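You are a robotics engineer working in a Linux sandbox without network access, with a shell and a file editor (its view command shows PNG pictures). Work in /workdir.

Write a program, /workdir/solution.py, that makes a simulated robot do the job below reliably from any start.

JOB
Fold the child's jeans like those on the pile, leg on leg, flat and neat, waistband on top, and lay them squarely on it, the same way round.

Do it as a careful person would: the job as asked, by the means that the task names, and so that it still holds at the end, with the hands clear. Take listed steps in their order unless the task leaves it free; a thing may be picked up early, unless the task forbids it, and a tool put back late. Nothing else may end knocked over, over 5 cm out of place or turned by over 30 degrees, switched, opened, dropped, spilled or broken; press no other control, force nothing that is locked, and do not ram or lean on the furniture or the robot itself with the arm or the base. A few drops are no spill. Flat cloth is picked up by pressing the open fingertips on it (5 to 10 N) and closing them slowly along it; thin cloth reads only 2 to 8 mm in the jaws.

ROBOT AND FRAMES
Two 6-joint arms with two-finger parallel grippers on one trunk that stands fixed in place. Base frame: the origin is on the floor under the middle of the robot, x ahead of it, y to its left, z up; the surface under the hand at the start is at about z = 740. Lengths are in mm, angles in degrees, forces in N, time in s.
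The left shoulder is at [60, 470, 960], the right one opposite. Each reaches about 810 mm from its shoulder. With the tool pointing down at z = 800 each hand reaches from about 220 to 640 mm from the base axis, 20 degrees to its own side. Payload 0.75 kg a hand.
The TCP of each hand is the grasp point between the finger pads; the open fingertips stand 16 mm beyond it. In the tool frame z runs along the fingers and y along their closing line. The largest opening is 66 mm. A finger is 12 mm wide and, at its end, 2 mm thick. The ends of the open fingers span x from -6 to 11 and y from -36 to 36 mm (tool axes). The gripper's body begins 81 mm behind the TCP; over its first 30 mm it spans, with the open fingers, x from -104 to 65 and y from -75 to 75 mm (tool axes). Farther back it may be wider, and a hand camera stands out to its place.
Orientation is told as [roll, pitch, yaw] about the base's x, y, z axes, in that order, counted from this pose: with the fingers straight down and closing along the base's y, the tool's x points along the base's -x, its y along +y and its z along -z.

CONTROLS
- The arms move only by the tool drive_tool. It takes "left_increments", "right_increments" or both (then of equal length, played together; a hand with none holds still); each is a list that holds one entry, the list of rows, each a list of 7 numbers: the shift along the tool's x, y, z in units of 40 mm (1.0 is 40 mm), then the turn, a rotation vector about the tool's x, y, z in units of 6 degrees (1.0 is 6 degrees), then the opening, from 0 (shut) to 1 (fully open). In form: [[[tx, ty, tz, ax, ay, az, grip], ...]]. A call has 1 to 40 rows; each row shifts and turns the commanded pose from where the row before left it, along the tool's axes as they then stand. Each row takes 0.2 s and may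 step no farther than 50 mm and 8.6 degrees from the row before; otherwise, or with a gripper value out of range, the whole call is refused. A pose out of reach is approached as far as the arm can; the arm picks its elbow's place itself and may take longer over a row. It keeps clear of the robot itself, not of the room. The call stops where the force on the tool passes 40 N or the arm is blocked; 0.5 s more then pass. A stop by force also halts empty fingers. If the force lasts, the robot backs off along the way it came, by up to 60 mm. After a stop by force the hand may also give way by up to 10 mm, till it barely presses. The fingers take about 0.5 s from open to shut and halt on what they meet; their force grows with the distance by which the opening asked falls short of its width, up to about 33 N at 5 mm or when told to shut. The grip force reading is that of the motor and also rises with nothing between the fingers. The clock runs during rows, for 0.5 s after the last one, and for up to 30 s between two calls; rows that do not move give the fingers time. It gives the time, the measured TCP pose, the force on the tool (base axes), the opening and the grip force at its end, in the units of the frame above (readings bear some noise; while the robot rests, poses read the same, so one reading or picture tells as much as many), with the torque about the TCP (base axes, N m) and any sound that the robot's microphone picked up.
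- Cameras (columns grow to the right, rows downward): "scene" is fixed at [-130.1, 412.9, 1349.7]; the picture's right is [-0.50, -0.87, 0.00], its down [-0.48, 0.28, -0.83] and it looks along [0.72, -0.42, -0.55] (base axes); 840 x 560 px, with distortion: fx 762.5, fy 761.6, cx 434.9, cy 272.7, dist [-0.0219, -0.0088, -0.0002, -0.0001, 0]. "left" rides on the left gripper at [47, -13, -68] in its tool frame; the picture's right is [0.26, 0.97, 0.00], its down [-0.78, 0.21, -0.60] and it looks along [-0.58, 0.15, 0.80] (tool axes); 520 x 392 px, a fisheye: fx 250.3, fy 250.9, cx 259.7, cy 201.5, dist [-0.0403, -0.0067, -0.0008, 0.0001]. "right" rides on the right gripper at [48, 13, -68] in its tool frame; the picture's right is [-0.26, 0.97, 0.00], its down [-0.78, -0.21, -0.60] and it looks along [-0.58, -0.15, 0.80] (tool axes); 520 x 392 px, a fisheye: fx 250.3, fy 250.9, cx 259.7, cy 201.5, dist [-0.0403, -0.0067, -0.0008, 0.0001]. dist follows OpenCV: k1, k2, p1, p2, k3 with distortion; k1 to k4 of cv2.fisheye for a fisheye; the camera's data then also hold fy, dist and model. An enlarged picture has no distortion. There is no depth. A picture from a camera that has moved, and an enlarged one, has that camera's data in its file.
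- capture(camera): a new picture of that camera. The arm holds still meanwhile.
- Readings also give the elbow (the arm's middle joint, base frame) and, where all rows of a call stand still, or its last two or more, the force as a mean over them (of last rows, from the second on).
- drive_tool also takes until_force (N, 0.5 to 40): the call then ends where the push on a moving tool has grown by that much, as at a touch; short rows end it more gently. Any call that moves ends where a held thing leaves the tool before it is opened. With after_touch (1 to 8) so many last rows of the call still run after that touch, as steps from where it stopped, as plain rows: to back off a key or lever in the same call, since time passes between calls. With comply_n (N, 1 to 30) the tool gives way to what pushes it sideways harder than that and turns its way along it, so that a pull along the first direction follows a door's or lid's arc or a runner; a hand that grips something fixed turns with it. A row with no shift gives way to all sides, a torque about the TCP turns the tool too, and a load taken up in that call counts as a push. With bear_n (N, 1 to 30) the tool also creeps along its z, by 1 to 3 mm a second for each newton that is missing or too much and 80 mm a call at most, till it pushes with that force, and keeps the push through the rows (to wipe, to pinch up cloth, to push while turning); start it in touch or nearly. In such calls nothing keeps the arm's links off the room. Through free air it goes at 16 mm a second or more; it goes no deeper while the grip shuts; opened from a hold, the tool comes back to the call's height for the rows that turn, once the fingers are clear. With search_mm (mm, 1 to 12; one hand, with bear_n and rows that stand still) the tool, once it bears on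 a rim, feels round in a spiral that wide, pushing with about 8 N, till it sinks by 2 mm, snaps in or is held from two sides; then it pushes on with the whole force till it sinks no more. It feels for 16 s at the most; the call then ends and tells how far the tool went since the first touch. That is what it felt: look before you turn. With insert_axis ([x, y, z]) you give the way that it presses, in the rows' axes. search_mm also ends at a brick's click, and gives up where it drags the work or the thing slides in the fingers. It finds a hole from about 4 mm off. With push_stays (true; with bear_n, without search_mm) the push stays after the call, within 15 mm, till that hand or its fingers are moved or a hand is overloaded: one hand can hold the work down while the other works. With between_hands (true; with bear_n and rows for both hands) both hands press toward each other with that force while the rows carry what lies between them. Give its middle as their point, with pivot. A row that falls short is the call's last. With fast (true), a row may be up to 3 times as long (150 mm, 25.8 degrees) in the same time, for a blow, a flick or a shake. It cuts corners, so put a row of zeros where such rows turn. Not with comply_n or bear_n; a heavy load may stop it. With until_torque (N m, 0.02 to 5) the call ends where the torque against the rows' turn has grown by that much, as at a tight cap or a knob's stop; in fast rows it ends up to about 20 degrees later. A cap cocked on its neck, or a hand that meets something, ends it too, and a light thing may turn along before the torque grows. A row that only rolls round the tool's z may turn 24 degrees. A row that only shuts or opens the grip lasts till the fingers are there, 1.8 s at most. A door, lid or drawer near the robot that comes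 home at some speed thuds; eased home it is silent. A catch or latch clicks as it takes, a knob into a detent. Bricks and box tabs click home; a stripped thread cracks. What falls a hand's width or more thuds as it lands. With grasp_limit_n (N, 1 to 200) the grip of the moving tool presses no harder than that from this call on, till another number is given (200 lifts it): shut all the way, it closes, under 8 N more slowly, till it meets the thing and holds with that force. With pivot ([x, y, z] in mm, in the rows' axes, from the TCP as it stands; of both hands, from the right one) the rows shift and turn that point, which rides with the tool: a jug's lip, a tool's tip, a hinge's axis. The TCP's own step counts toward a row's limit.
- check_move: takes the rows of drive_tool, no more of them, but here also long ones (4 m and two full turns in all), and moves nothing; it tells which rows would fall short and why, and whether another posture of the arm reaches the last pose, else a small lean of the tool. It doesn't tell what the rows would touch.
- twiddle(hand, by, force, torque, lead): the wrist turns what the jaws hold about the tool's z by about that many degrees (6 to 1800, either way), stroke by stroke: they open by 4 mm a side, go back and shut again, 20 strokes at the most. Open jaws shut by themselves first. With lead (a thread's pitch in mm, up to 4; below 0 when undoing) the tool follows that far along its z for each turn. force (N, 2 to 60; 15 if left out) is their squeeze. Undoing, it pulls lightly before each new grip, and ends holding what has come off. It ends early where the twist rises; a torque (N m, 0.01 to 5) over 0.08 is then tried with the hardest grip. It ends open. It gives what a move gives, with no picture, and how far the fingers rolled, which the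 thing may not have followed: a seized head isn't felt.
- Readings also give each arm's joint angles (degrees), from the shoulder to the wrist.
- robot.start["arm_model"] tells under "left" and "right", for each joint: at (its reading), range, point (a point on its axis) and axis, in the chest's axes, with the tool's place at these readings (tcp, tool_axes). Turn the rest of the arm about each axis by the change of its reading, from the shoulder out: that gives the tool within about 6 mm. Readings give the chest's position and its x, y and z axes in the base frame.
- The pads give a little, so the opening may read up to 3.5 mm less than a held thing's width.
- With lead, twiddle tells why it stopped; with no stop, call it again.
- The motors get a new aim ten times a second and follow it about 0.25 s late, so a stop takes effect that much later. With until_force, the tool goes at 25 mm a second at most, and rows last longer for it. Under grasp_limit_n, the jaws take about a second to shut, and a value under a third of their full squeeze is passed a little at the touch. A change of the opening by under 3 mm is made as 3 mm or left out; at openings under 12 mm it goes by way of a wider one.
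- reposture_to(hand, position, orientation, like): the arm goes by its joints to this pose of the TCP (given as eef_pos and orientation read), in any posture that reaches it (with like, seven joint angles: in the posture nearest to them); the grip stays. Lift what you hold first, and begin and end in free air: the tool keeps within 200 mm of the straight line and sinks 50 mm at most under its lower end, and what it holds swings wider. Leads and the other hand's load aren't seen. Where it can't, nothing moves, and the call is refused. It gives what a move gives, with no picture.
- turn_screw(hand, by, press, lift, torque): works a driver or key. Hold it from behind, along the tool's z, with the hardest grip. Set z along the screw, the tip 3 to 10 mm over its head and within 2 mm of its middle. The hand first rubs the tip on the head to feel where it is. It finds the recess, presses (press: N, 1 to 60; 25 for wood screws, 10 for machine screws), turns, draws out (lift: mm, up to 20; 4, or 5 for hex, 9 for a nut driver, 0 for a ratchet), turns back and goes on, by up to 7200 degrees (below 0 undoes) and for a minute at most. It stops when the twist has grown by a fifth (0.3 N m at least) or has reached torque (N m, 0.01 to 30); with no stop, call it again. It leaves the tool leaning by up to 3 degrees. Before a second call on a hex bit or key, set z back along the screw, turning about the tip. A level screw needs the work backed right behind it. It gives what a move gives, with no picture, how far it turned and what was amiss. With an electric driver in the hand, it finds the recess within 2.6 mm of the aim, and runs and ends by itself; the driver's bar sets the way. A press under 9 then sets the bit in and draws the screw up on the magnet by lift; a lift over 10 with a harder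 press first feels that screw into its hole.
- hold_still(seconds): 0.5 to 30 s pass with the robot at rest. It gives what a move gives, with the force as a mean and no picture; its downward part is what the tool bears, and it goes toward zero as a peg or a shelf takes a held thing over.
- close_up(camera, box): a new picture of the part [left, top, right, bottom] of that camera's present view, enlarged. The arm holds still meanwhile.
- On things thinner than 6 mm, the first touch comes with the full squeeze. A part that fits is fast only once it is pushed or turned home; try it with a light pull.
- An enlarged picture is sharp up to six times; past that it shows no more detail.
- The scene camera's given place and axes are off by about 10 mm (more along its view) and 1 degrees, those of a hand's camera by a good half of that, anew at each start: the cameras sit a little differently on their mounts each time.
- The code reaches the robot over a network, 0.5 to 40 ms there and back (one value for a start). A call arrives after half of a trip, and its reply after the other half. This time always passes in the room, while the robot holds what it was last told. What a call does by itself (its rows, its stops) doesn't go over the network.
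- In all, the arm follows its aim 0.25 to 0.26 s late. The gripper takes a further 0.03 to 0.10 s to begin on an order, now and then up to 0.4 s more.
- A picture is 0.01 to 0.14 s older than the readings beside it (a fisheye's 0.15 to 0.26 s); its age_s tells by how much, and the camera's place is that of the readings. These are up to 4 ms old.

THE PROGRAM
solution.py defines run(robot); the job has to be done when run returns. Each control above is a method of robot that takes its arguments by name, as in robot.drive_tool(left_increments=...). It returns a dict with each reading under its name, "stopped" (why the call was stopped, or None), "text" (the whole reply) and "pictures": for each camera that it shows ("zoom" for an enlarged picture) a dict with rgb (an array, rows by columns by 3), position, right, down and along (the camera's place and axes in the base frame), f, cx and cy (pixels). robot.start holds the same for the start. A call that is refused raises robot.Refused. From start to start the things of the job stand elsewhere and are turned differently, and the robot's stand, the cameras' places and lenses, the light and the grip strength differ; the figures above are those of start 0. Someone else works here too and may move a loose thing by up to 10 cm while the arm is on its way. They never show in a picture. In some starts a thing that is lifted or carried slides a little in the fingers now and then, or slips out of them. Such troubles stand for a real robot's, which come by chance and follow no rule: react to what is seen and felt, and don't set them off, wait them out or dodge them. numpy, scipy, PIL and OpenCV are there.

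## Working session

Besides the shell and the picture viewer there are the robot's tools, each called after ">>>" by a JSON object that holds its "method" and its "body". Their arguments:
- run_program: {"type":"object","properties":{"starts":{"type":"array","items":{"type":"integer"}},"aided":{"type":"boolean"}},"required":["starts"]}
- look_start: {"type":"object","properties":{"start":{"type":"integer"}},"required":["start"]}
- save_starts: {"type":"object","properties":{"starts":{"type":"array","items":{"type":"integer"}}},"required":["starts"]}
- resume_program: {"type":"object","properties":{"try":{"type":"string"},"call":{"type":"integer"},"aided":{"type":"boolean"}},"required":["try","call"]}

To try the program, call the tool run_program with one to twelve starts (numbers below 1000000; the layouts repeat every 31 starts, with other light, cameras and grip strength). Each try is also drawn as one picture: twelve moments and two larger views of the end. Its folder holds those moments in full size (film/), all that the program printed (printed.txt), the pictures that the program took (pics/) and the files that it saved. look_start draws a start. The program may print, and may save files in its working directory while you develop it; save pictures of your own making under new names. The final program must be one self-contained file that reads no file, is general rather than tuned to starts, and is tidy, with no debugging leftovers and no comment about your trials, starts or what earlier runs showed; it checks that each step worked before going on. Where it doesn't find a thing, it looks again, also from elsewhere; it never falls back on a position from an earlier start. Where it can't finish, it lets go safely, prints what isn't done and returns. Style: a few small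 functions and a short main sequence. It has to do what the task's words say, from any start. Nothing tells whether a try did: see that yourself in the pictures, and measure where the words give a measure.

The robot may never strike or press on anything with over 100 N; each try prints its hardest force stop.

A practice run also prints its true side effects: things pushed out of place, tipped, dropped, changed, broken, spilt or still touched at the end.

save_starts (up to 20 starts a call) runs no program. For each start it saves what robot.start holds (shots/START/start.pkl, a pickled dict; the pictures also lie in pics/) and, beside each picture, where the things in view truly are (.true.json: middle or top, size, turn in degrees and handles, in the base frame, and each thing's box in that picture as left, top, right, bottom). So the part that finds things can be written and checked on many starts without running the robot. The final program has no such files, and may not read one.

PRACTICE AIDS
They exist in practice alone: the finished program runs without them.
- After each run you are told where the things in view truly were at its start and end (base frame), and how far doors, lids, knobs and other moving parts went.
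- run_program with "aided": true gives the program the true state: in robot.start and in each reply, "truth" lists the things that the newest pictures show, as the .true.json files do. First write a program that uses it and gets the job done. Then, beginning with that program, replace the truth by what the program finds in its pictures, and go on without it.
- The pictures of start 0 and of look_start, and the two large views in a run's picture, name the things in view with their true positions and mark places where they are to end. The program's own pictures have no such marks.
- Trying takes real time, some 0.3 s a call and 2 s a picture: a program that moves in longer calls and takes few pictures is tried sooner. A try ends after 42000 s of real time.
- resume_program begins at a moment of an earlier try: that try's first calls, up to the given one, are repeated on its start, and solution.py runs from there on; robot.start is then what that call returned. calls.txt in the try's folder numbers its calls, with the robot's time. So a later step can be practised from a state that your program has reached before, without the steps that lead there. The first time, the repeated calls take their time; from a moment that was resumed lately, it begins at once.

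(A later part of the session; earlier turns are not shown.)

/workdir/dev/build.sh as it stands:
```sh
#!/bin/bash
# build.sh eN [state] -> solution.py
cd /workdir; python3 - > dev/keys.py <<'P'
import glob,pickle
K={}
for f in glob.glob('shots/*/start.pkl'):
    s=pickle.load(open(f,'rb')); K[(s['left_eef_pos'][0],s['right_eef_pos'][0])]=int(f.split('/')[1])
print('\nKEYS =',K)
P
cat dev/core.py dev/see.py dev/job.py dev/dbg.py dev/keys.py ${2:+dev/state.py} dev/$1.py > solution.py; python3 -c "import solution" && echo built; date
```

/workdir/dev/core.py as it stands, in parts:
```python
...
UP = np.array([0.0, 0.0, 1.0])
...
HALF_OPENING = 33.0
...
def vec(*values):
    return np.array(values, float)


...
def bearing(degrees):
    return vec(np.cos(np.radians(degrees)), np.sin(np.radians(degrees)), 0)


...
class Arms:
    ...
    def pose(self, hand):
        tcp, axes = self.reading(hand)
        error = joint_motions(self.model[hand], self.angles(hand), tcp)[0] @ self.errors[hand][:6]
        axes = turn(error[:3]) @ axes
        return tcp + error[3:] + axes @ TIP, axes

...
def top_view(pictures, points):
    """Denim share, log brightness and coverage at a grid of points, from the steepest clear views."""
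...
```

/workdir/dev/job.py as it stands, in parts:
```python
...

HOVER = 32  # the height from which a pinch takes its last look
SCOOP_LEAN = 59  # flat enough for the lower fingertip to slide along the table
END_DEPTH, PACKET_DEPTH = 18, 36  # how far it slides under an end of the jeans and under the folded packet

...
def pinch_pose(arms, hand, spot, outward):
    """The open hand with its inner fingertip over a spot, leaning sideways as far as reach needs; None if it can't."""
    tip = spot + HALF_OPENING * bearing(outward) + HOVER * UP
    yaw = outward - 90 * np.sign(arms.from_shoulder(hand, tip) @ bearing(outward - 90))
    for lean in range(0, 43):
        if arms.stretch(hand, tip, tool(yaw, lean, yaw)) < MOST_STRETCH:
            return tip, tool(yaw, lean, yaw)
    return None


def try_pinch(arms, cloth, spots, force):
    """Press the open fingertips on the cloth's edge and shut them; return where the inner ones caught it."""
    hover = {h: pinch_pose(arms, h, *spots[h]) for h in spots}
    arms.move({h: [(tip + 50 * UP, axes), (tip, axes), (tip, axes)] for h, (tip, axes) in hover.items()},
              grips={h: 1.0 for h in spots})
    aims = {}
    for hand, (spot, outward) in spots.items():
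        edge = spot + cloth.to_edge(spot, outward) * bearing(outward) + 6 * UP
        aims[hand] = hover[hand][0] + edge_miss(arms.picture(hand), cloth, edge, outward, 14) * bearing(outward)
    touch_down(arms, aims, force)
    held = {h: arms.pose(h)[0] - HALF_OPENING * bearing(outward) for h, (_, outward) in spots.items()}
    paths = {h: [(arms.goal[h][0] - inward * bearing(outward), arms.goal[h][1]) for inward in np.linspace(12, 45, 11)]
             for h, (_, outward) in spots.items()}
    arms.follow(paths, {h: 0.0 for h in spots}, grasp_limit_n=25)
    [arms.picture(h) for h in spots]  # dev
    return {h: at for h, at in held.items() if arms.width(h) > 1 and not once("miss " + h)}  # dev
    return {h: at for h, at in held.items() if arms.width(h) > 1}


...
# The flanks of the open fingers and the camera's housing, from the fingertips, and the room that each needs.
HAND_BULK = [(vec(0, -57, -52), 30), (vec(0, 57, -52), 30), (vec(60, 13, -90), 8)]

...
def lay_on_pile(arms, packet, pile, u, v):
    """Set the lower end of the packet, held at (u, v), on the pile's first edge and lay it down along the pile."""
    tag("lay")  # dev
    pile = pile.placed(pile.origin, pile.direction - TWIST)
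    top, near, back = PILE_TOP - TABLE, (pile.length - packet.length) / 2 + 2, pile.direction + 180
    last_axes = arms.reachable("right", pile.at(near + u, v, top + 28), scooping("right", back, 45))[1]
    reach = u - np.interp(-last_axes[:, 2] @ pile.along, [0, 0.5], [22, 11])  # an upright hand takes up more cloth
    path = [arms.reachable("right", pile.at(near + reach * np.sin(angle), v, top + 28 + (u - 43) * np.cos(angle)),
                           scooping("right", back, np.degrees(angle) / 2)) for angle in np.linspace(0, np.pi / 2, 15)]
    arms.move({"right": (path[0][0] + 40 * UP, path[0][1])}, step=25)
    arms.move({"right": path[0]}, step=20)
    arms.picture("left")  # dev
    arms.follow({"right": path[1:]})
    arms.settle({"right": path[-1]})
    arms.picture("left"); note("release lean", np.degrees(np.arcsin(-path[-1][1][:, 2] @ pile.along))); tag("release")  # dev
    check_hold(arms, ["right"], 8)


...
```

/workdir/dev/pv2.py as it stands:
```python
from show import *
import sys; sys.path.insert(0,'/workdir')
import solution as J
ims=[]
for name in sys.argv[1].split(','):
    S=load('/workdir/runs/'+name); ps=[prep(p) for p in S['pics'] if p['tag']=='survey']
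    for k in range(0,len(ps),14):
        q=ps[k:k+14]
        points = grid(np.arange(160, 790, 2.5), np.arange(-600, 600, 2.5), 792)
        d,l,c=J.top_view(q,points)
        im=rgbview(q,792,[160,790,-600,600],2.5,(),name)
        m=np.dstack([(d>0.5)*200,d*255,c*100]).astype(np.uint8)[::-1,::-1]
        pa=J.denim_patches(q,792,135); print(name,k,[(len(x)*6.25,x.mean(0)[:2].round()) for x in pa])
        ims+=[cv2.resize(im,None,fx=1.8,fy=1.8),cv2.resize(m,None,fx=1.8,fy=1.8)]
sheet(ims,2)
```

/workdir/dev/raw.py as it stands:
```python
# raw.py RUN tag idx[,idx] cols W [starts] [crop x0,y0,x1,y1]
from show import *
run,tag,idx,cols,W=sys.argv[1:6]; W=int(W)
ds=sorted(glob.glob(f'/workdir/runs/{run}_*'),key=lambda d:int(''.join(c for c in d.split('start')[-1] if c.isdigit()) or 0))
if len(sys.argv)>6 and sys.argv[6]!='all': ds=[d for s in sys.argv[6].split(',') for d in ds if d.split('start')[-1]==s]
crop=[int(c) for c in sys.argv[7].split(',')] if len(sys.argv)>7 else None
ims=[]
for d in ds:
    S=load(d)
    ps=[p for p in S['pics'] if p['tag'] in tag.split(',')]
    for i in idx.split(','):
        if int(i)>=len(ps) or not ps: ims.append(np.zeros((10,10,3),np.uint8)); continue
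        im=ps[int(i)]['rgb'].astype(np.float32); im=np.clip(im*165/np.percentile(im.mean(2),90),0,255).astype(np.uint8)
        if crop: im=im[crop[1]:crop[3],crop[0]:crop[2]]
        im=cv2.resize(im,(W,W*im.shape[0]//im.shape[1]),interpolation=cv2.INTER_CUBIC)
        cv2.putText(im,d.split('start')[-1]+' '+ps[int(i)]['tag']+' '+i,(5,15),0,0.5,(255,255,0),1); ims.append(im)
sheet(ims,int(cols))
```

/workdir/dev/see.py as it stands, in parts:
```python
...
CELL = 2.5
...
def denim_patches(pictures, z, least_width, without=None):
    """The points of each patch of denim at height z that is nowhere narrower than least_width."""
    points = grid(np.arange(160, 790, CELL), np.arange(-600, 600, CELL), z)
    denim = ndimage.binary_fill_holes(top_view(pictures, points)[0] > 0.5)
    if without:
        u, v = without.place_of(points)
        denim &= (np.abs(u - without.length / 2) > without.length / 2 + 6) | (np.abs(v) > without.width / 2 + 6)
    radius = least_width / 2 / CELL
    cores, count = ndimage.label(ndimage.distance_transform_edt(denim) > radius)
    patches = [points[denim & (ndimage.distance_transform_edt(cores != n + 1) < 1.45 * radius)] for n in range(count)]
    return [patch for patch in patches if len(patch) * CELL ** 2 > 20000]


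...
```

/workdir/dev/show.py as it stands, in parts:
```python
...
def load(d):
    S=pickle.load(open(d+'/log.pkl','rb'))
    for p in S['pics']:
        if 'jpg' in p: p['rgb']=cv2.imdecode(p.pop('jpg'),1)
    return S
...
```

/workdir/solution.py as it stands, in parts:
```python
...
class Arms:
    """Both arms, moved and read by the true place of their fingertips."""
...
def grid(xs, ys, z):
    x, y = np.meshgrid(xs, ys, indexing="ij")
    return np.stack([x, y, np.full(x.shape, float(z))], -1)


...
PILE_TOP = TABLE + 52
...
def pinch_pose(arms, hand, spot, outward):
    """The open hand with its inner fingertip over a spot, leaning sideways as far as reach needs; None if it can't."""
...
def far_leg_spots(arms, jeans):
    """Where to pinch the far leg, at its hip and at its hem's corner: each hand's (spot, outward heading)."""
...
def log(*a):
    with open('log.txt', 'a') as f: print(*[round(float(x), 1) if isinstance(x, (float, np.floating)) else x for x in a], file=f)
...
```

View /workdir/view/a.png

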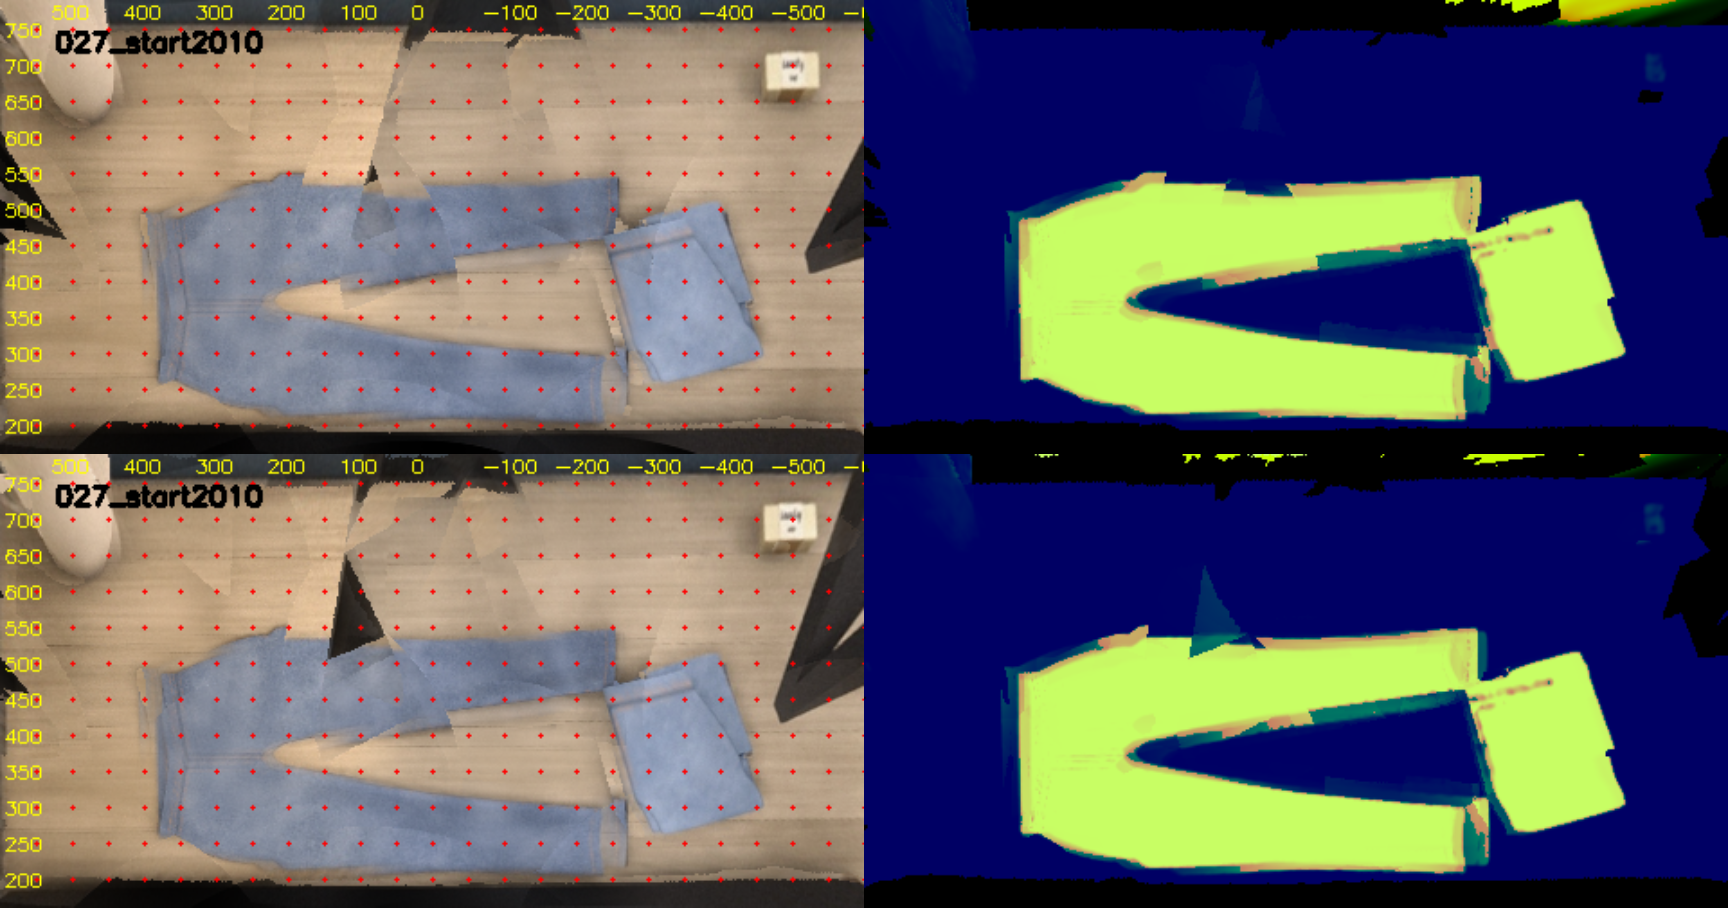

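```bash
cd /workdir/dev; cp job.py job_027.py; python3 - <<'P'
def rep(a,b):
    global s
    assert s.count(a)==1,(s.count(a),a)
    s=s.replace(a,b)
s=open('see.py').read()
rep('''    denim = ndimage.binary_fill_holes(top_view(pictures, points)[0] > 0.5)
''','''    gaps = ndimage.label(top_view(pictures, points)[0] <= 0.5)[0]
    denim = (gaps == 0) | (np.bincount(gaps.ravel())[gaps] * CELL ** 2 < 12000)  # small gaps are shadows
''')
open('see.py','w').write(s)
s=open('job.py').read()
rep('(pile.length - packet.length) / 2 + 2, pile','(pile.length - packet.length) / 2 + 4, pile')
rep('''HOVER = 32  # the height from which a pinch takes its last look
''','''HOVER = 32  # the height from which a pinch takes its last look
PINCH_HALF = 22  # half the opening with which it begins
''')
rep('''    tip = spot + HALF_OPENING * bearing(outward) + HOVER * UP''','''    tip = spot + PINCH_HALF * bearing(outward) + HOVER * UP''')
rep('''grips={h: 1.0 for h in spots})''','''grips={h: PINCH_HALF / HALF_OPENING for h in spots})''')
rep('''arms.pose(h)[0] - HALF_OPENING * bearing(outward) for''','''arms.pose(h)[0] - PINCH_HALF * bearing(outward) for''')
rep('''    paths = {h: [(arms.goal[h][0] - inward * bearing(outward), arms.goal[h][1]) for inward in np.linspace(12, 45, 11)]
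''','''    shifts = 12 + np.linspace(0, PINCH_HALF, 8)  # the inner fingertip stays put, so as not to drag the cloth
    paths = {h: [(arms.goal[h][0] - inward * bearing(outward), arms.goal[h][1]) for inward in shifts]
''')
rep('''[(vec(0, -57, -52), 30), (vec(0, 57, -52), 30),''','''[(vec(0, -46, -52), 25), (vec(0, 46, -52), 25),''')
open('job.py','w').write(s)
P
./build.sh e0; python3 pv2.py 027_start2010; python3 clear3.py | cut -c1-100; python3 raw.py 027 pinch1 0,1 4 420 2000,2004,2008,2011
```

```text
built
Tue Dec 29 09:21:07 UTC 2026
027_start2010 0 [(29256.25, array([288., 192.])), (25906.25, array([292., 214.])), (27043.75, array([296., 228.])), (73187.5, array([388., 242.])), (38781.25, array([ 382., -347.]))]
027_start2010 14 [(29562.5, array([288., 191.])), (25887.5, array([292., 213.])), (71487.5, array([380., 248.])), (38162.5, array([ 386., -348.]))]
  0 wall 652.0 waist [440. 435.] dir -88 [(-45, 20, 143, 71), (-45, 22, 157, 83), (-45, 24, 166, 98)
  1 wall 652.0 waist [486. 435.] dir -92 [(-45, 19, 52, 18), (-45, 21, 69, 31), (-45, 24, 83, 46), (
  2 wall 702.0 waist [423. 463.] dir -90 [(-45, 14, 16, 21), (-45, 16, 33, 18), (-45, 19, 42, 18), (
  3 wall 698.0 waist [386. 470.] dir -81 [(-45, 40, 165, 114), (-45, 42, 175, 117), (-50, 41, 191, 1
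  4 wall 690.0 waist [480. 482.] dir -96 [(-45, 10, 101, 48), (-45, 14, 113, 51), (-45, 17, 126, 57)
  5 wall 646.0 waist [420. 443.] dir -92 [(-45, 4, 111, 82), (-45, 6, 127, 95), (-45, 9, 143, 107), 
  6 wall 656.0 waist [364. 433.] dir -88 [(-45, 0, 93, 50), (-45, 1, 109, 57), (-45, 4, 123, 64), (-
  7 wall 646.0 waist [354. 415.] dir -80 [(-45, 22, 170, 118), (-45, 24, 178, 126), (-45, 25, 189, 1
  8 wall 688.0 waist [369. 491.] dir -84 [(-45, 23, 180, 130), (-45, 26, 188, 132), (-45, 28, 198, 1
  9 wall 648.0 waist [411. 398.] dir -88 [(-45, 8, 122, 60), (-45, 10, 137, 71), (-45, 12, 145, 84),
 10 wall 692.0 waist [434. 449.] dir -85 [(-45, 30, 92, 22), (-45, 32, 99, 40), (-45, 34, 110, 57), 
 11 wall 648.0 waist [531. 400.] dir -94 [(-45, 21, 106, 37), (-45, 23, 122, 47), (-45, 26, 134, 60)
 12 wall 644.0 waist [449. 455.] dir -98 [(-45, 0, 60, 79), (-45, 0, 78, 96), (-45, 1, 96, 112), (-4
 13 wall 650.0 waist [486. 446.] dir -88 [(-45, 35, 60, 38), (-45, 38, 73, 56), (-45, 40, 89, 75), (
 14 wall 648.0 waist [475. 454.] dir -85 [(-55, 42, 175, 134), (-60, 42, 188, 154), None, None]
 15 wall 658.0 waist [590. 427.] dir -96 [(-45, 35, 45, 7), (-45, 38, 54, 25), (-45, 41, 68, 44), (-
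 16 wall 654.0 waist [347. 424.] dir -79 [(-45, 26, 87, 10), (-45, 28, 102, 27), (-45, 30, 109, 45),
 17 wall 650.0 waist [446. 438.] dir -90 [(-45, 15, 97, 70), (-45, 17, 114, 86), (-45, 20, 131, 101)
 18 wall 646.0 waist [457. 422.] dir -97 [(-45, 0, 29, 53), (-45, 0, 43, 65), (-45, 0, 59, 79), (-45
 19 wall 644.0 waist [450. 406.] dir -92 [(-45, 5, 93, 43), (-45, 7, 109, 49), (-45, 10, 120, 58), (
 20 wall 700.0 waist [456. 474.] dir -84 [(-55, 41, 151, 81), (-60, 41, 164, 91), (-70, 42, 158, 112
 21 wall 694.0 waist [397. 502.] dir -89 [(-45, 16, 181, 111), (-45, 18, 196, 123), (-45, 21, 204, 1
 22 wall 648.0 waist [394. 428.] dir -85 [(-45, 16, 101, 67), (-45, 18, 118, 81), (-45, 21, 135, 96)
 23 wall 650.0 waist [354. 441.] dir -87 [(-45, 1, 176, 122), (-45, 4, 189, 129), (-45, 6, 204, 140)
 24 wall 650.0 waist [497. 454.] dir -98 [(-45, 3, 16, 45), (-45, 7, 33, 53), (-45, 10, 51, 67), (-4
 25 wall 646.0 waist [350. 398.] dir -86 [(-45, 0, 63, 58), (-45, 0, 80, 73), (-45, 2, 97, 87), (-45
 26 wall 650.0 waist [368. 393.] dir -89 [(-45, 0, 58, 44), (-45, 0, 72, 40), (-45, 0, 88, 46), (-45
 27 wall 646.0 waist [431. 466.] dir -96 [(-45, 0, 143, 98), (-45, 0, 156, 116), (-45, 3, 168, 130),
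 28 wall 646.0 waist [368. 418.] dir -89 [(-45, 0, 57, 38), (-45, 0, 69, 39), (-45, 1, 78, 45), (-45
 29 wall 654.0 waist [427. 429.] dir -85 [(-45, 29, 200, 135), (-45, 31, 212, 144), (-45, 33, 226, 1
 30 wall 648.0 waist [430. 406.] dir -92 [(-45, 0, 57, 40), (-45, 2, 73, 37), (-45, 5, 89, 37), (-45
```

View /workdir/view/a.png

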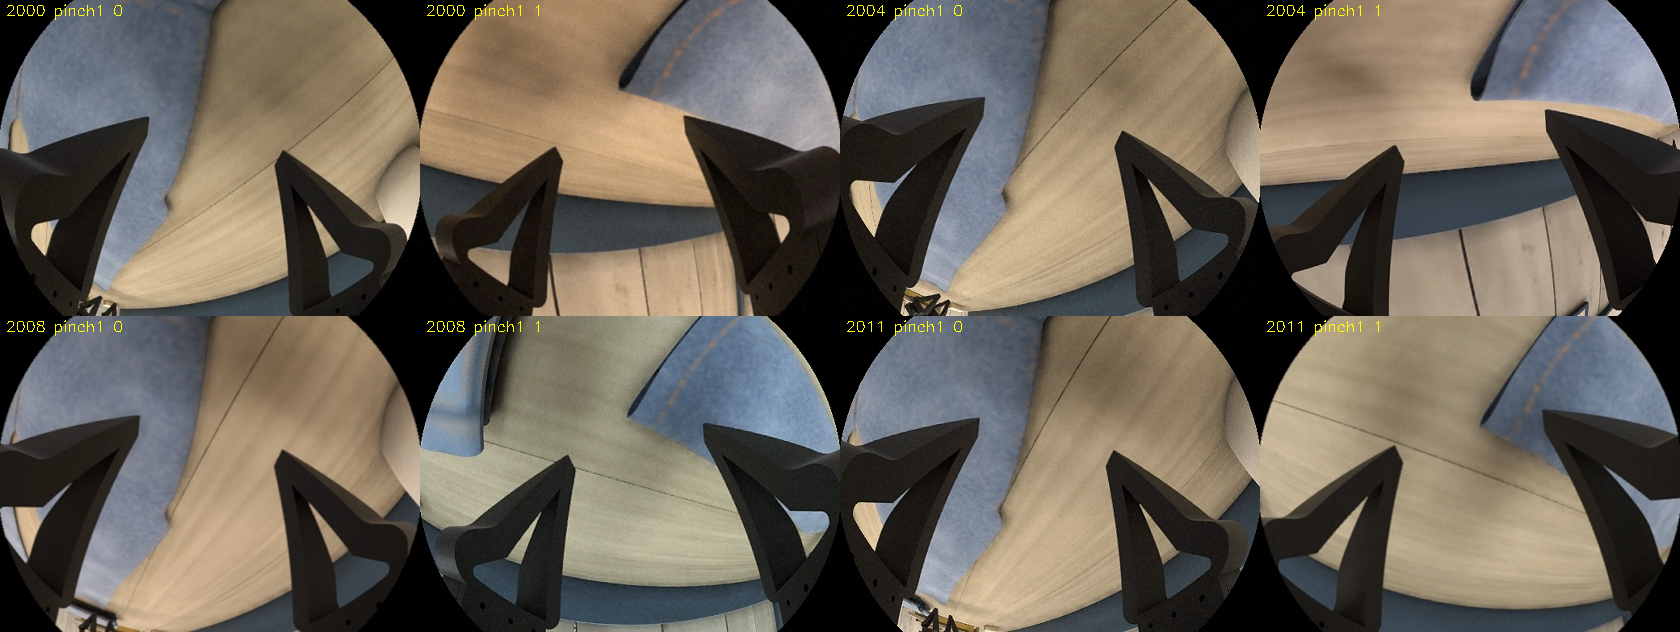

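```bash
cd /workdir/dev; cat > clear4.py <<'P'
import sys; sys.path.insert(0,'/workdir')
from solution import *
import pickle,glob,copy
class R: pass
for d in sorted(glob.glob('/workdir/runs/02[0123567]_*'),key=lambda d:int(d.split('start')[-1])%31):
    s=int(d.split('start')[-1])%31
    if s not in (2,24,18,15,16,10,1): continue
    S=pickle.load(open(d+'/log.pkl','rb')); r=R(); r.start=pickle.load(open(f'/workdir/shots/{s}/start.pkl','rb')); a=Arms(r)
    def mk(n):
        o=object.__new__(Outline); o.__dict__.update([x for m,t,x in S['seen'] if m==n][0]); return o
    jeans,pile=mk('jeans'),mk('pile'); sp=far_leg_spots(a,jeans)['right']; tip,axes=pinch_pose(a,'right',*sp)
    T=[p['truth']['folded jeans'] for p in S['pics'] if 'folded jeans' in p['truth']][0]; dd=T['yaw']+90
    box=vec(*T['centre'][:2],0)+grid(np.linspace(-120.5,120.5,100),np.linspace(-93,93,80),0).reshape(-1,3)[:,:2]@[bearing(dd),bearing(dd+90)]
    def gap(P,pts): return round(min(np.hypot(np.linalg.norm(pts[:,:2]-p[:2],axis=1).min(),max(p[2]-PILE_TOP,0)) for p in tip-32*UP+np.array(P)@axes.T))
    seg=[(0,y,-52) for y in range(-46,47,4)]; cam=[(60,13,-90)]
    print(d[-13:].ljust(14),s,'seen seg',gap(seg,pile.points),'cam',gap(cam,pile.points),'| true seg',gap(seg,box),'cam',gap(cam,box))
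P
python3 clear4.py
```

```text
ns/026_start1  1 seen seg 52 cam 17 | true seg 46 cam 14
ns/022_start1  1 seen seg 52 cam 18 | true seg 46 cam 14
ns/021_start1  1 seen seg 52 cam 17 | true seg 46 cam 14
ns/025_start2  2 seen seg 16 cam 21 | true seg 7 cam 21
ns/026_start2  2 seen seg 16 cam 21 | true seg 7 cam 21
ns/023_start2  2 seen seg 17 cam 19 | true seg 9 cam 20
ns/022_start2  2 seen seg 17 cam 21 | true seg 7 cam 21
s/025_start10  10 seen seg 84 cam 22 | true seg 54 cam 5
s/022_start10  10 seen seg 82 cam 19 | true seg 52 cam 3
025_start1002  10 seen seg 83 cam 21 | true seg 54 cam 4
s/026_start15  15 seen seg 42 cam 7 | true seg 29 cam 4
025_start1007  15 seen seg 40 cam 8 | true seg 24 cam 2
s/021_start15  15 seen seg 42 cam 7 | true seg 29 cam 4
s/025_start15  15 seen seg 42 cam 7 | true seg 29 cam 4
s/023_start15  15 seen seg 42 cam 9 | true seg 29 cam 4
s/022_start16  16 seen seg 80 cam 10 | true seg 66 cam 5
027_start2000  16 seen seg 80 cam 10 | true seg 65 cam 5
s/025_start16  16 seen seg 77 cam 9 | true seg 64 cam 5
s/026_start18  18 seen seg 31 cam 53 | true seg 8 cam 46
027_start2002  18 seen seg 28 cam 53 | true seg 6 cam 47
s/023_start18  18 seen seg 28 cam 53 | true seg 5 cam 46
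s/026_start24  24 seen seg 16 cam 45 | true seg 4 cam 39
027_start2008  24 seen seg 15 cam 45 | true seg 4 cam 39
s/023_start24  24 seen seg 16 cam 45 | true seg 4 cam 39
s/025_start24  24 seen seg 15 cam 45 | true seg 4 cam 39
```

```bash
cd /workdir/dev; cp job_027.py job.py; sed -i 's|(pile.length - packet.length) / 2 + 2, pile|(pile.length - packet.length) / 2 + 4, pile|' job.py; ./build.sh e0; python3 raw.py 026 pinch1 0,2,4,5,6,7 6 300 24; cp ../view/a.png /tmp/a1.png; python3 raw.py 027 pinch1 0,2,4,5 6 300 2008;  cp ../view/a.png /tmp/a2.png; python3 raw.py 027 pinch1 0,2 6 300 2011,2002,2004; python3 -c "
import cv2,numpy as np
cv2.imwrite('/workdir/view/a.png',np.vstack([cv2.imread(f) for f in ('/tmp/a1.png','/tmp/a2.png','/workdir/view/a.png')]))"; grep -A44 "== pinch1" ../runs/027_start2008/log.txt | grep -v " r goal" | cut -c1-180
```

```text
built
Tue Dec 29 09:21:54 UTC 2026
== pinch1
#47 t=54.3 l goal=[630, 391, 772] off=[5, -3, 7] ang=1 F=[2, 0, 3] w=66.0
  > edge miss 4.5 bare% 0.1
  > edge miss -1.5 bare% 2.7
#50 t=55.6 l goal=[630, 395, 750] off=[5, -3, 7] ang=1 F=[3, -1, 2] w=66.0
#51 t=56.3 l goal=[630, 395, 738] off=[5, -3, 7] ang=1 F=[4, -1, 2] w=66.0
#52 t=57.2 l goal=[630, 395, 734] off=[6, -3, 10] ang=1 F=[0, 0, 6] w=66.0
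#53 t=58.0 l goal=[630, 395, 732] off=[6, -3, 12] ang=1 F=[-3, 0, 7] w=66.0
#54 t=58.7 l goal=[630, 395, 730] off=[6, -3, 14] ang=1 F=[-4, 2, 10] w=66.0
      truth own [[236, -128, 749], [569, -150, 749], [611, 469, 742], [373, 504, 750]] box [[611, 469], [373, 504], [236, -128], [585, -142]] top 759.0 neck [489.0, 480.0, 747.0]
#55 t=61.5 l goal=[586, 387, 730] off=[13, 0, 13] ang=2 F=[12, 0, 11] w=0.0
      truth own [[236, -128, 749], [569, -149, 749], [611, 471, 743], [373, 504, 749]] box [[611, 471], [373, 504], [236, -128], [585, -141]] top 759.0 neck [488.0, 480.0, 747.0]
#58 t=63.3 l goal=[630, 391, 772] off=[3, -4, 8] ang=0 F=[-2, 0, 2] w=65.8
  > edge miss 4.5 bare% 0.3
#60 t=64.2 l goal=[632, 396, 748] off=[3, -4, 7] ang=0 F=[0, 0, 2] w=65.8
#61 t=65.0 l goal=[632, 396, 738] off=[4, -4, 8] ang=1 F=[2, 0, 2] w=65.8
#62 t=65.7 l goal=[632, 396, 734] off=[4, -4, 10] ang=1 F=[-4, 0, 6] w=66.0
#63 t=66.4 l goal=[632, 396, 731] off=[4, -4, 13] ang=1 F=[-7, 0, 9] w=66.0
#64 t=67.1 l goal=[632, 396, 730] off=[5, -4, 14] ang=1 F=[-5, 1, 10] w=66.0
      truth own [[236, -128, 749], [567, -148, 749], [613, 463, 743], [373, 504, 750]] box [[613, 463], [373, 504], [236, -128], [583, -140]] top 759.0 neck [489.0, 481.0, 746.0]
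#65 t=69.9 l goal=[587, 388, 730] off=[13, 0, 13] ang=2 F=[12, 0, 11] w=2.5
== fold1
  > left held 83.6 127.0 slant 18.0 lean 0.0
  > right held 619.5 153.6 slant -45.0 lean 6.0
      truth own [[233, -127, 748], [254, -104, 763], [406, 479, 792], [373, 504, 750]] box [[499, 476], [373, 504], [233, -127], [340, -139]] top 792.0 neck [489.0, 482.0, 744.0]
#67 t=75.6 l goal=[369, 420, 765] off=[6, -3, 6] ang=1 F=[1, -1, 2] w=2.0
      truth own [[233, -127, 748], [250, -107, 763], [398, 480, 789], [373, 504, 750]] box [[496, 476], [373, 504], [233, -127], [340, -139]] top 789.0 neck [489.0, 482.0, 745.0]
#68 t=76.3 l goal=[363, 423, 759] off=[6, -4, 5] ang=1 F=[1, -1, 2] w=2.0
      truth own [[233, -127, 748], [272, -97, 762], [398, 483, 783], [373, 504, 749]] box [[497, 477], [373, 504], [233, -127], [341, -139]] top 783.0 neck [489.0, 482.0, 744.0]
#71 t=78.0 l goal=[363, 423, 759] off=[5, -3, 4] ang=1 F=[1, 0, 2] w=65.8
      truth own [[233, -127, 748], [252, -114, 763], [398, 483, 783], [373, 504, 749]] box [[497, 477], [373, 504], [233, -127], [341, -139]] top 783.0 neck [489.0, 482.0, 744.0]
#72 t=79.3 l goal=[363, 423, 849] off=[-3, 0, -8] ang=1 F=[0, 0, -5] w=65.8
== strip
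#73 t=82.5 l goal=[394, 364, 1010] off=[0, 2, 1] ang=0 F=[-7, 3, -3] w=65.8
```

View /workdir/view/a.png

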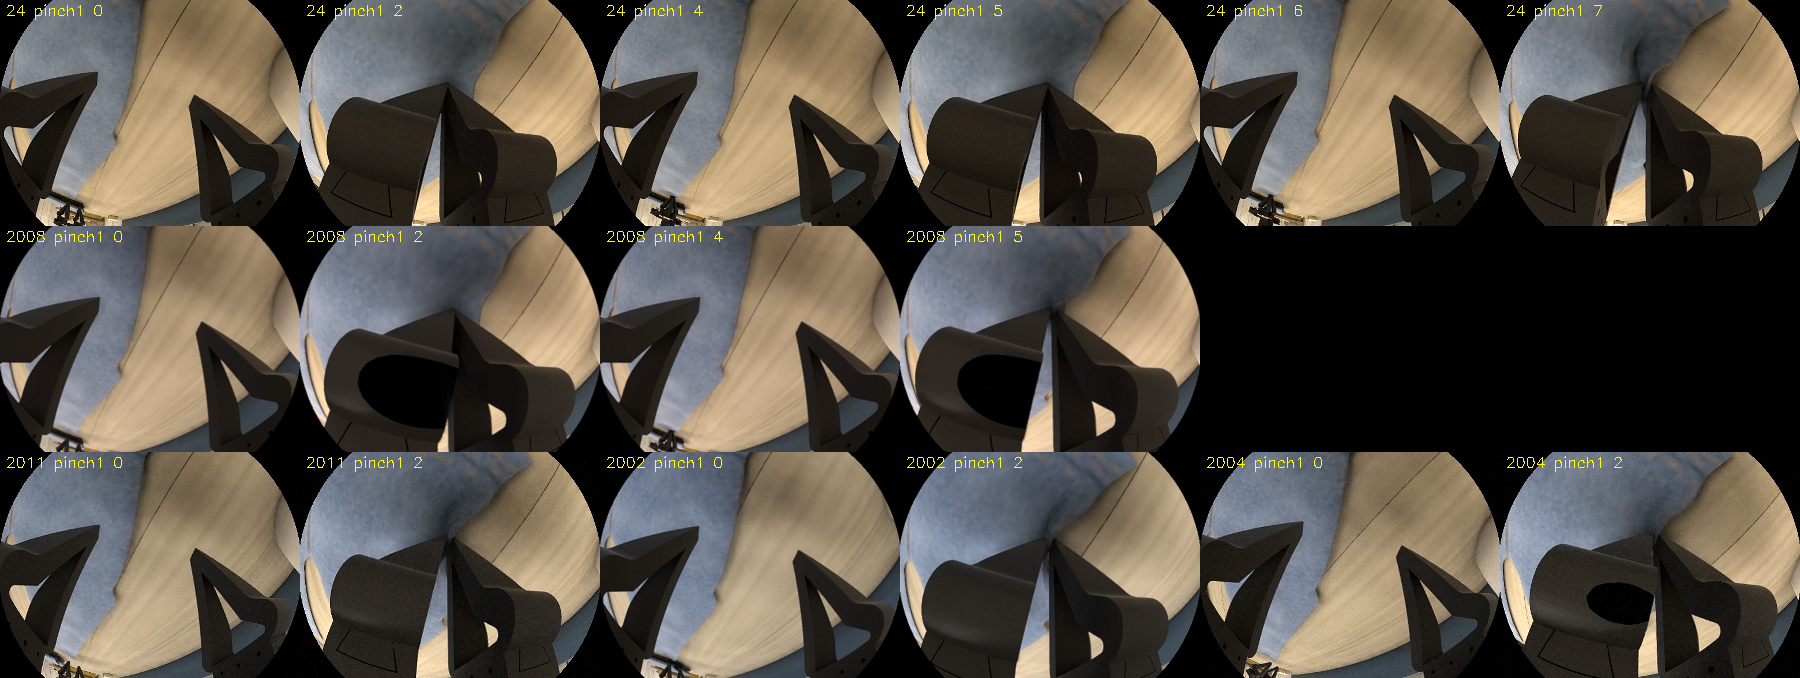

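>>> {"method": "run_program", "body": {"starts": [2012,2013,2014,2015,2016,2017,2018,2019,2020,2021,2022,2023], "aided": true}}

```text
start 2012: the program ran to its end; ended at 157 s after 127 calls; force stops 0; side effects: none; picture: runs/028_start2012/film.png
truly, at the start (base frame, mm): small jeans middle [376.0, 95.0, 744.0], its own corners (two of the hem, then the upper outer ends) [[193.0, -227.0, 749.0], [568.0, -222.0, 749.0], [499.0, 421.0, 748.0], [248.0, 417.0, 751.0]], the middle of its top edge [371.0, 420.0, 742.0], 100% lying open; pitcher middle [753.0, 510.0, 825.0], turned -99.0 degrees; folded jeans middle [441.0, -350.0, 779.0], turned -83.0 degrees
truly, at the end (base frame, mm): small jeans middle [447.0, -352.0, 806.0], its own corners (two of the hem, then the upper outer ends) [[430.0, -434.0, 818.0], [421.0, -435.0, 800.0], [558.0, -358.0, 828.0], [545.0, -365.0, 841.0]], the middle of its top edge [541.0, -250.0, 812.0], 24% lying open; folded jeans middle [441.0, -350.0, 779.0], turned -83.0 degrees; folded jeans middle [432.0, -355.0, 753.0], turned -85.0 degrees; soap bar middle [762.0, -510.0, 754.0], turned -88.0 degrees
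Done

start 2013: the program ran to its end; ended at 154 s after 126 calls; force stops 0; side effects: none; picture: runs/028_start2013/film.png
truly, at the start (base frame, mm): small jeans middle [459.0, 99.0, 744.0], its own corners (two of the hem, then the upper outer ends) [[297.0, -234.0, 749.0], [671.0, -205.0, 749.0], [561.0, 432.0, 748.0], [311.0, 412.0, 751.0]], the middle of its top edge [434.0, 423.0, 742.0], 100% lying open; pitcher middle [803.0, 510.0, 825.0], turned -99.0 degrees; folded jeans middle [377.0, -412.0, 779.0], turned -91.0 degrees
truly, at the end (base frame, mm): small jeans middle [385.0, -419.0, 806.0], its own corners (two of the hem, then the upper outer ends) [[348.0, -507.0, 818.0], [342.0, -497.0, 798.0], [492.0, -437.0, 825.0], [479.0, -447.0, 838.0]], the middle of its top edge [490.0, -330.0, 814.0], 24% lying open; folded jeans middle [377.0, -412.0, 779.0], turned -91.0 degrees; folded jeans middle [374.0, -416.0, 753.0], turned -94.0 degrees
Done

start 2014: the program ran to its end; ended at 157 s after 129 calls; force stops 0; side effects: none; picture: runs/028_start2014/film.png
truly, at the start (base frame, mm): small jeans middle [418.0, 81.0, 744.0], its own corners (two of the hem, then the upper outer ends) [[217.0, -230.0, 749.0], [592.0, -246.0, 749.0], [559.0, 400.0, 748.0], [308.0, 410.0, 751.0]], the middle of its top edge [431.0, 406.0, 742.0], 100% lying open; folded jeans middle [455.0, -378.0, 779.0], turned -62.0 degrees; pitcher middle [753.0, 510.0, 825.0], turned -99.0 degrees
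truly, at the end (base frame, mm): small jeans middle [469.0, -374.0, 806.0], its own corners (two of the hem, then the upper outer ends) [[480.0, -457.0, 820.0], [478.0, -462.0, 802.0], [577.0, -344.0, 825.0], [568.0, -359.0, 839.0]], the middle of its top edge [527.0, -250.0, 817.0], 24% lying open; folded jeans middle [455.0, -378.0, 779.0], turned -62.0 degrees; folded jeans middle [451.0, -387.0, 753.0], turned -65.0 degrees; soap bar middle [762.0, -510.0, 754.0], turned -88.0 degrees
Done

start 2015: the program ran to its end; ended at 155 s after 129 calls; force stops 0; side effects: none; picture: runs/028_start2015/film.png
truly, at the start (base frame, mm): small jeans middle [449.0, 107.0, 744.0], its own corners (two of the hem, then the upper outer ends) [[270.0, -217.0, 749.0], [645.0, -207.0, 749.0], [568.0, 435.0, 748.0], [317.0, 428.0, 751.0]], the middle of its top edge [440.0, 432.0, 742.0], 100% lying open; folded jeans middle [424.0, -385.0, 779.0], turned -90.0 degrees; folded jeans middle [421.0, -388.0, 753.0], turned -93.0 degrees; pitcher middle [753.0, 510.0, 825.0], turned -99.0 degrees
truly, at the end (base frame, mm): small jeans middle [433.0, -387.0, 806.0], its own corners (two of the hem, then the upper outer ends) [[396.0, -467.0, 820.0], [402.0, -466.0, 799.0], [535.0, -411.0, 825.0], [517.0, -424.0, 838.0]], the middle of its top edge [533.0, -307.0, 821.0], 24% lying open; folded jeans middle [424.0, -385.0, 779.0], turned -90.0 degrees; folded jeans middle [421.0, -388.0, 753.0], turned -93.0 degrees; soap bar middle [762.0, -510.0, 754.0], turned -88.0 degrees
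Done

start 2016: the program ran to its end; ended at 151 s after 128 calls; force stops 0; side effects: none; picture: runs/028_start2016/film.png
truly, at the start (base frame, mm): small jeans middle [474.0, 106.0, 744.0], its own corners (two of the hem, then the upper outer ends) [[275.0, -206.0, 749.0], [650.0, -220.0, 749.0], [613.0, 426.0, 748.0], [362.0, 434.0, 751.0]], the middle of its top edge [486.0, 431.0, 742.0], 100% lying open
truly, at the end (base frame, mm): small jeans middle [617.0, -386.0, 805.0], its own corners (two of the hem, then the upper outer ends) [[567.0, -453.0, 820.0], [571.0, -443.0, 801.0], [712.0, -441.0, 824.0], [691.0, -456.0, 833.0]], the middle of its top edge [747.0, -353.0, 818.0], 25% lying open; folded jeans middle [611.0, -384.0, 779.0], turned -115.0 degrees; folded jeans middle [605.0, -389.0, 753.0], turned -118.0 degrees; soap bar middle [862.0, -510.0, 754.0], turned -88.0 degrees
Done

start 2017: the program ran to its end; ended at 181 s after 150 calls; force stops 0; side effects: none; picture: runs/028_start2017/film.png
truly, at the start (base frame, mm): small jeans middle [417.0, 137.0, 744.0], its own corners (two of the hem, then the upper outer ends) [[223.0, -179.0, 749.0], [598.0, -186.0, 749.0], [550.0, 459.0, 748.0], [299.0, 463.0, 751.0]], the middle of its top edge [423.0, 462.0, 742.0], 100% lying open
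truly, at the end (base frame, mm): small jeans middle [517.0, -294.0, 806.0], its own corners (two of the hem, then the upper outer ends) [[477.0, -377.0, 822.0], [484.0, -378.0, 795.0], [629.0, -286.0, 825.0], [613.0, -315.0, 836.0]], the middle of its top edge [613.0, -201.0, 821.0], 25% lying open; folded jeans middle [510.0, -291.0, 779.0], turned -89.0 degrees; folded jeans middle [506.0, -293.0, 753.0], turned -92.0 degrees; soap bar middle [762.0, -460.0, 754.0], turned -88.0 degrees
Done

start 2018: the program ran to its end; ended at 150 s after 125 calls; force stops 0; side effects: none; picture: runs/028_start2018/film.png
truly, at the start (base frame, mm): small jeans middle [441.0, 149.0, 744.0], its own corners (two of the hem, then the upper outer ends) [[307.0, -196.0, 749.0], [677.0, -137.0, 749.0], [516.0, 490.0, 748.0], [268.0, 449.0, 751.0]], the middle of its top edge [390.0, 470.0, 742.0], 100% lying open; folded jeans middle [396.0, -327.0, 779.0], turned -87.0 degrees
truly, at the end (base frame, mm): small jeans middle [408.0, -338.0, 806.0], its own corners (two of the hem, then the upper outer ends) [[384.0, -419.0, 823.0], [377.0, -413.0, 806.0], [518.0, -350.0, 826.0], [500.0, -364.0, 838.0]], the middle of its top edge [505.0, -247.0, 819.0], 23% lying open; folded jeans middle [396.0, -327.0, 779.0], turned -87.0 degrees; folded jeans middle [389.0, -330.0, 753.0], turned -89.0 degrees
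Done

start 2019: the program ran to its end; ended at 155 s after 125 calls; force stops 0; side effects: none; picture: runs/028_start2019/film.png
truly, at the start (base frame, mm): small jeans middle [447.0, 169.0, 744.0], its own corners (two of the hem, then the upper outer ends) [[230.0, -132.0, 749.0], [604.0, -166.0, 749.0], [604.0, 480.0, 748.0], [353.0, 503.0, 751.0]], the middle of its top edge [477.0, 493.0, 742.0], 100% lying open; folded jeans middle [432.0, -312.0, 779.0], turned -63.0 degrees; folded jeans middle [427.0, -321.0, 753.0], turned -66.0 degrees
truly, at the end (base frame, mm): small jeans middle [446.0, -318.0, 806.0], its own corners (two of the hem, then the upper outer ends) [[469.0, -413.0, 815.0], [456.0, -407.0, 795.0], [544.0, -279.0, 822.0], [541.0, -302.0, 834.0]], the middle of its top edge [494.0, -195.0, 818.0], 25% lying open; folded jeans middle [432.0, -312.0, 779.0], turned -63.0 degrees; folded jeans middle [427.0, -321.0, 753.0], turned -66.0 degrees; soap bar middle [762.0, -460.0, 754.0], turned -88.0 degrees
Done

start 2020: the program ran to its end; ended at 155 s after 129 calls; force stops 0; side effects: none; picture: runs/028_start2020/film.png
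truly, at the start (base frame, mm): small jeans middle [412.0, 120.0, 744.0], its own corners (two of the hem, then the upper outer ends) [[216.0, -194.0, 749.0], [591.0, -204.0, 749.0], [548.0, 441.0, 748.0], [297.0, 447.0, 751.0]], the middle of its top edge [420.0, 445.0, 742.0], 100% lying open; pitcher middle [753.0, 510.0, 825.0], turned -99.0 degrees; folded jeans middle [465.0, -382.0, 779.0], turned -114.0 degrees; folded jeans middle [458.0, -388.0, 753.0], turned -116.0 degrees
truly, at the end (base frame, mm): small jeans middle [469.0, -393.0, 806.0], its own corners (two of the hem, then the upper outer ends) [[406.0, -458.0, 821.0], [406.0, -452.0, 795.0], [567.0, -447.0, 827.0], [545.0, -460.0, 837.0]], the middle of its top edge [602.0, -359.0, 819.0], 25% lying open; folded jeans middle [465.0, -382.0, 779.0], turned -114.0 degrees; folded jeans middle [458.0, -388.0, 753.0], turned -116.0 degrees; soap bar middle [762.0, -510.0, 754.0], turned -88.0 degrees
Done

start 2021: the program ran to its end; ended at 156 s after 127 calls; force stops 0; side effects: none; picture: runs/028_start2021/film.png
truly, at the start (base frame, mm): small jeans middle [382.0, 108.0, 744.0], its own corners (two of the hem, then the upper outer ends) [[207.0, -218.0, 749.0], [582.0, -204.0, 749.0], [497.0, 437.0, 748.0], [246.0, 427.0, 751.0]], the middle of its top edge [370.0, 433.0, 742.0], 100% lying open; folded jeans middle [412.0, -351.0, 779.0], turned -79.0 degrees; folded jeans middle [404.0, -358.0, 753.0], turned -82.0 degrees; pitcher middle [703.0, 510.0, 825.0], turned -99.0 degrees
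truly, at the end (base frame, mm): small jeans middle [422.0, -354.0, 806.0], its own corners (two of the hem, then the upper outer ends) [[412.0, -427.0, 816.0], [410.0, -436.0, 804.0], [530.0, -357.0, 821.0], [515.0, -374.0, 833.0]], the middle of its top edge [504.0, -255.0, 822.0], 24% lying open; folded jeans middle [412.0, -351.0, 779.0], turned -79.0 degrees; folded jeans middle [404.0, -358.0, 753.0], turned -82.0 degrees; soap bar middle [712.0, -510.0, 754.0], turned -88.0 degrees
Done

start 2022: the program ran to its end; ended at 156 s after 130 calls; force stops 0; side effects: none; picture: runs/028_start2022/film.png
truly, at the start (base frame, mm): small jeans middle [413.0, 95.0, 744.0], its own corners (two of the hem, then the upper outer ends) [[283.0, -252.0, 749.0], [653.0, -188.0, 749.0], [484.0, 436.0, 748.0], [236.0, 393.0, 751.0]], the middle of its top edge [358.0, 415.0, 742.0], 100% lying open; pitcher middle [753.0, 510.0, 825.0], turned -99.0 degrees; folded jeans middle [403.0, -388.0, 779.0], turned -63.0 degrees; folded jeans middle [399.0, -397.0, 753.0], turned -65.0 degrees
truly, at the end (base frame, mm): small jeans middle [423.0, -391.0, 806.0], its own corners (two of the hem, then the upper outer ends) [[429.0, -481.0, 820.0], [419.0, -476.0, 803.0], [521.0, -360.0, 821.0], [516.0, -382.0, 833.0]], the middle of its top edge [474.0, -273.0, 818.0], 24% lying open; folded jeans middle [403.0, -388.0, 779.0], turned -63.0 degrees; folded jeans middle [399.0, -397.0, 753.0], turned -65.0 degrees
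Done

start 2023: the program ran to its end; ended at 151 s after 125 calls; force stops 0; side effects: none; picture: runs/028_start2023/film.png
truly, at the start (base frame, mm): small jeans middle [400.0, 178.0, 744.0], its own corners (two of the hem, then the upper outer ends) [[253.0, -162.0, 749.0], [626.0, -116.0, 749.0], [487.0, 516.0, 748.0], [238.0, 484.0, 751.0]], the middle of its top edge [361.0, 501.0, 742.0], 100% lying open; folded jeans middle [351.0, -308.0, 779.0], turned -78.0 degrees; pitcher middle [703.0, 560.0, 825.0], turned -99.0 degrees; folded jeans middle [343.0, -316.0, 753.0], turned -81.0 degrees
truly, at the end (base frame, mm): small jeans middle [362.0, -316.0, 806.0], its own corners (two of the hem, then the upper outer ends) [[352.0, -409.0, 818.0], [344.0, -403.0, 798.0], [465.0, -304.0, 824.0], [457.0, -319.0, 836.0]], the middle of its top edge [438.0, -206.0, 815.0], 25% lying open; folded jeans middle [351.0, -308.0, 779.0], turned -78.0 degrees; folded jeans middle [343.0, -316.0, 753.0], turned -81.0 degrees
Done
```

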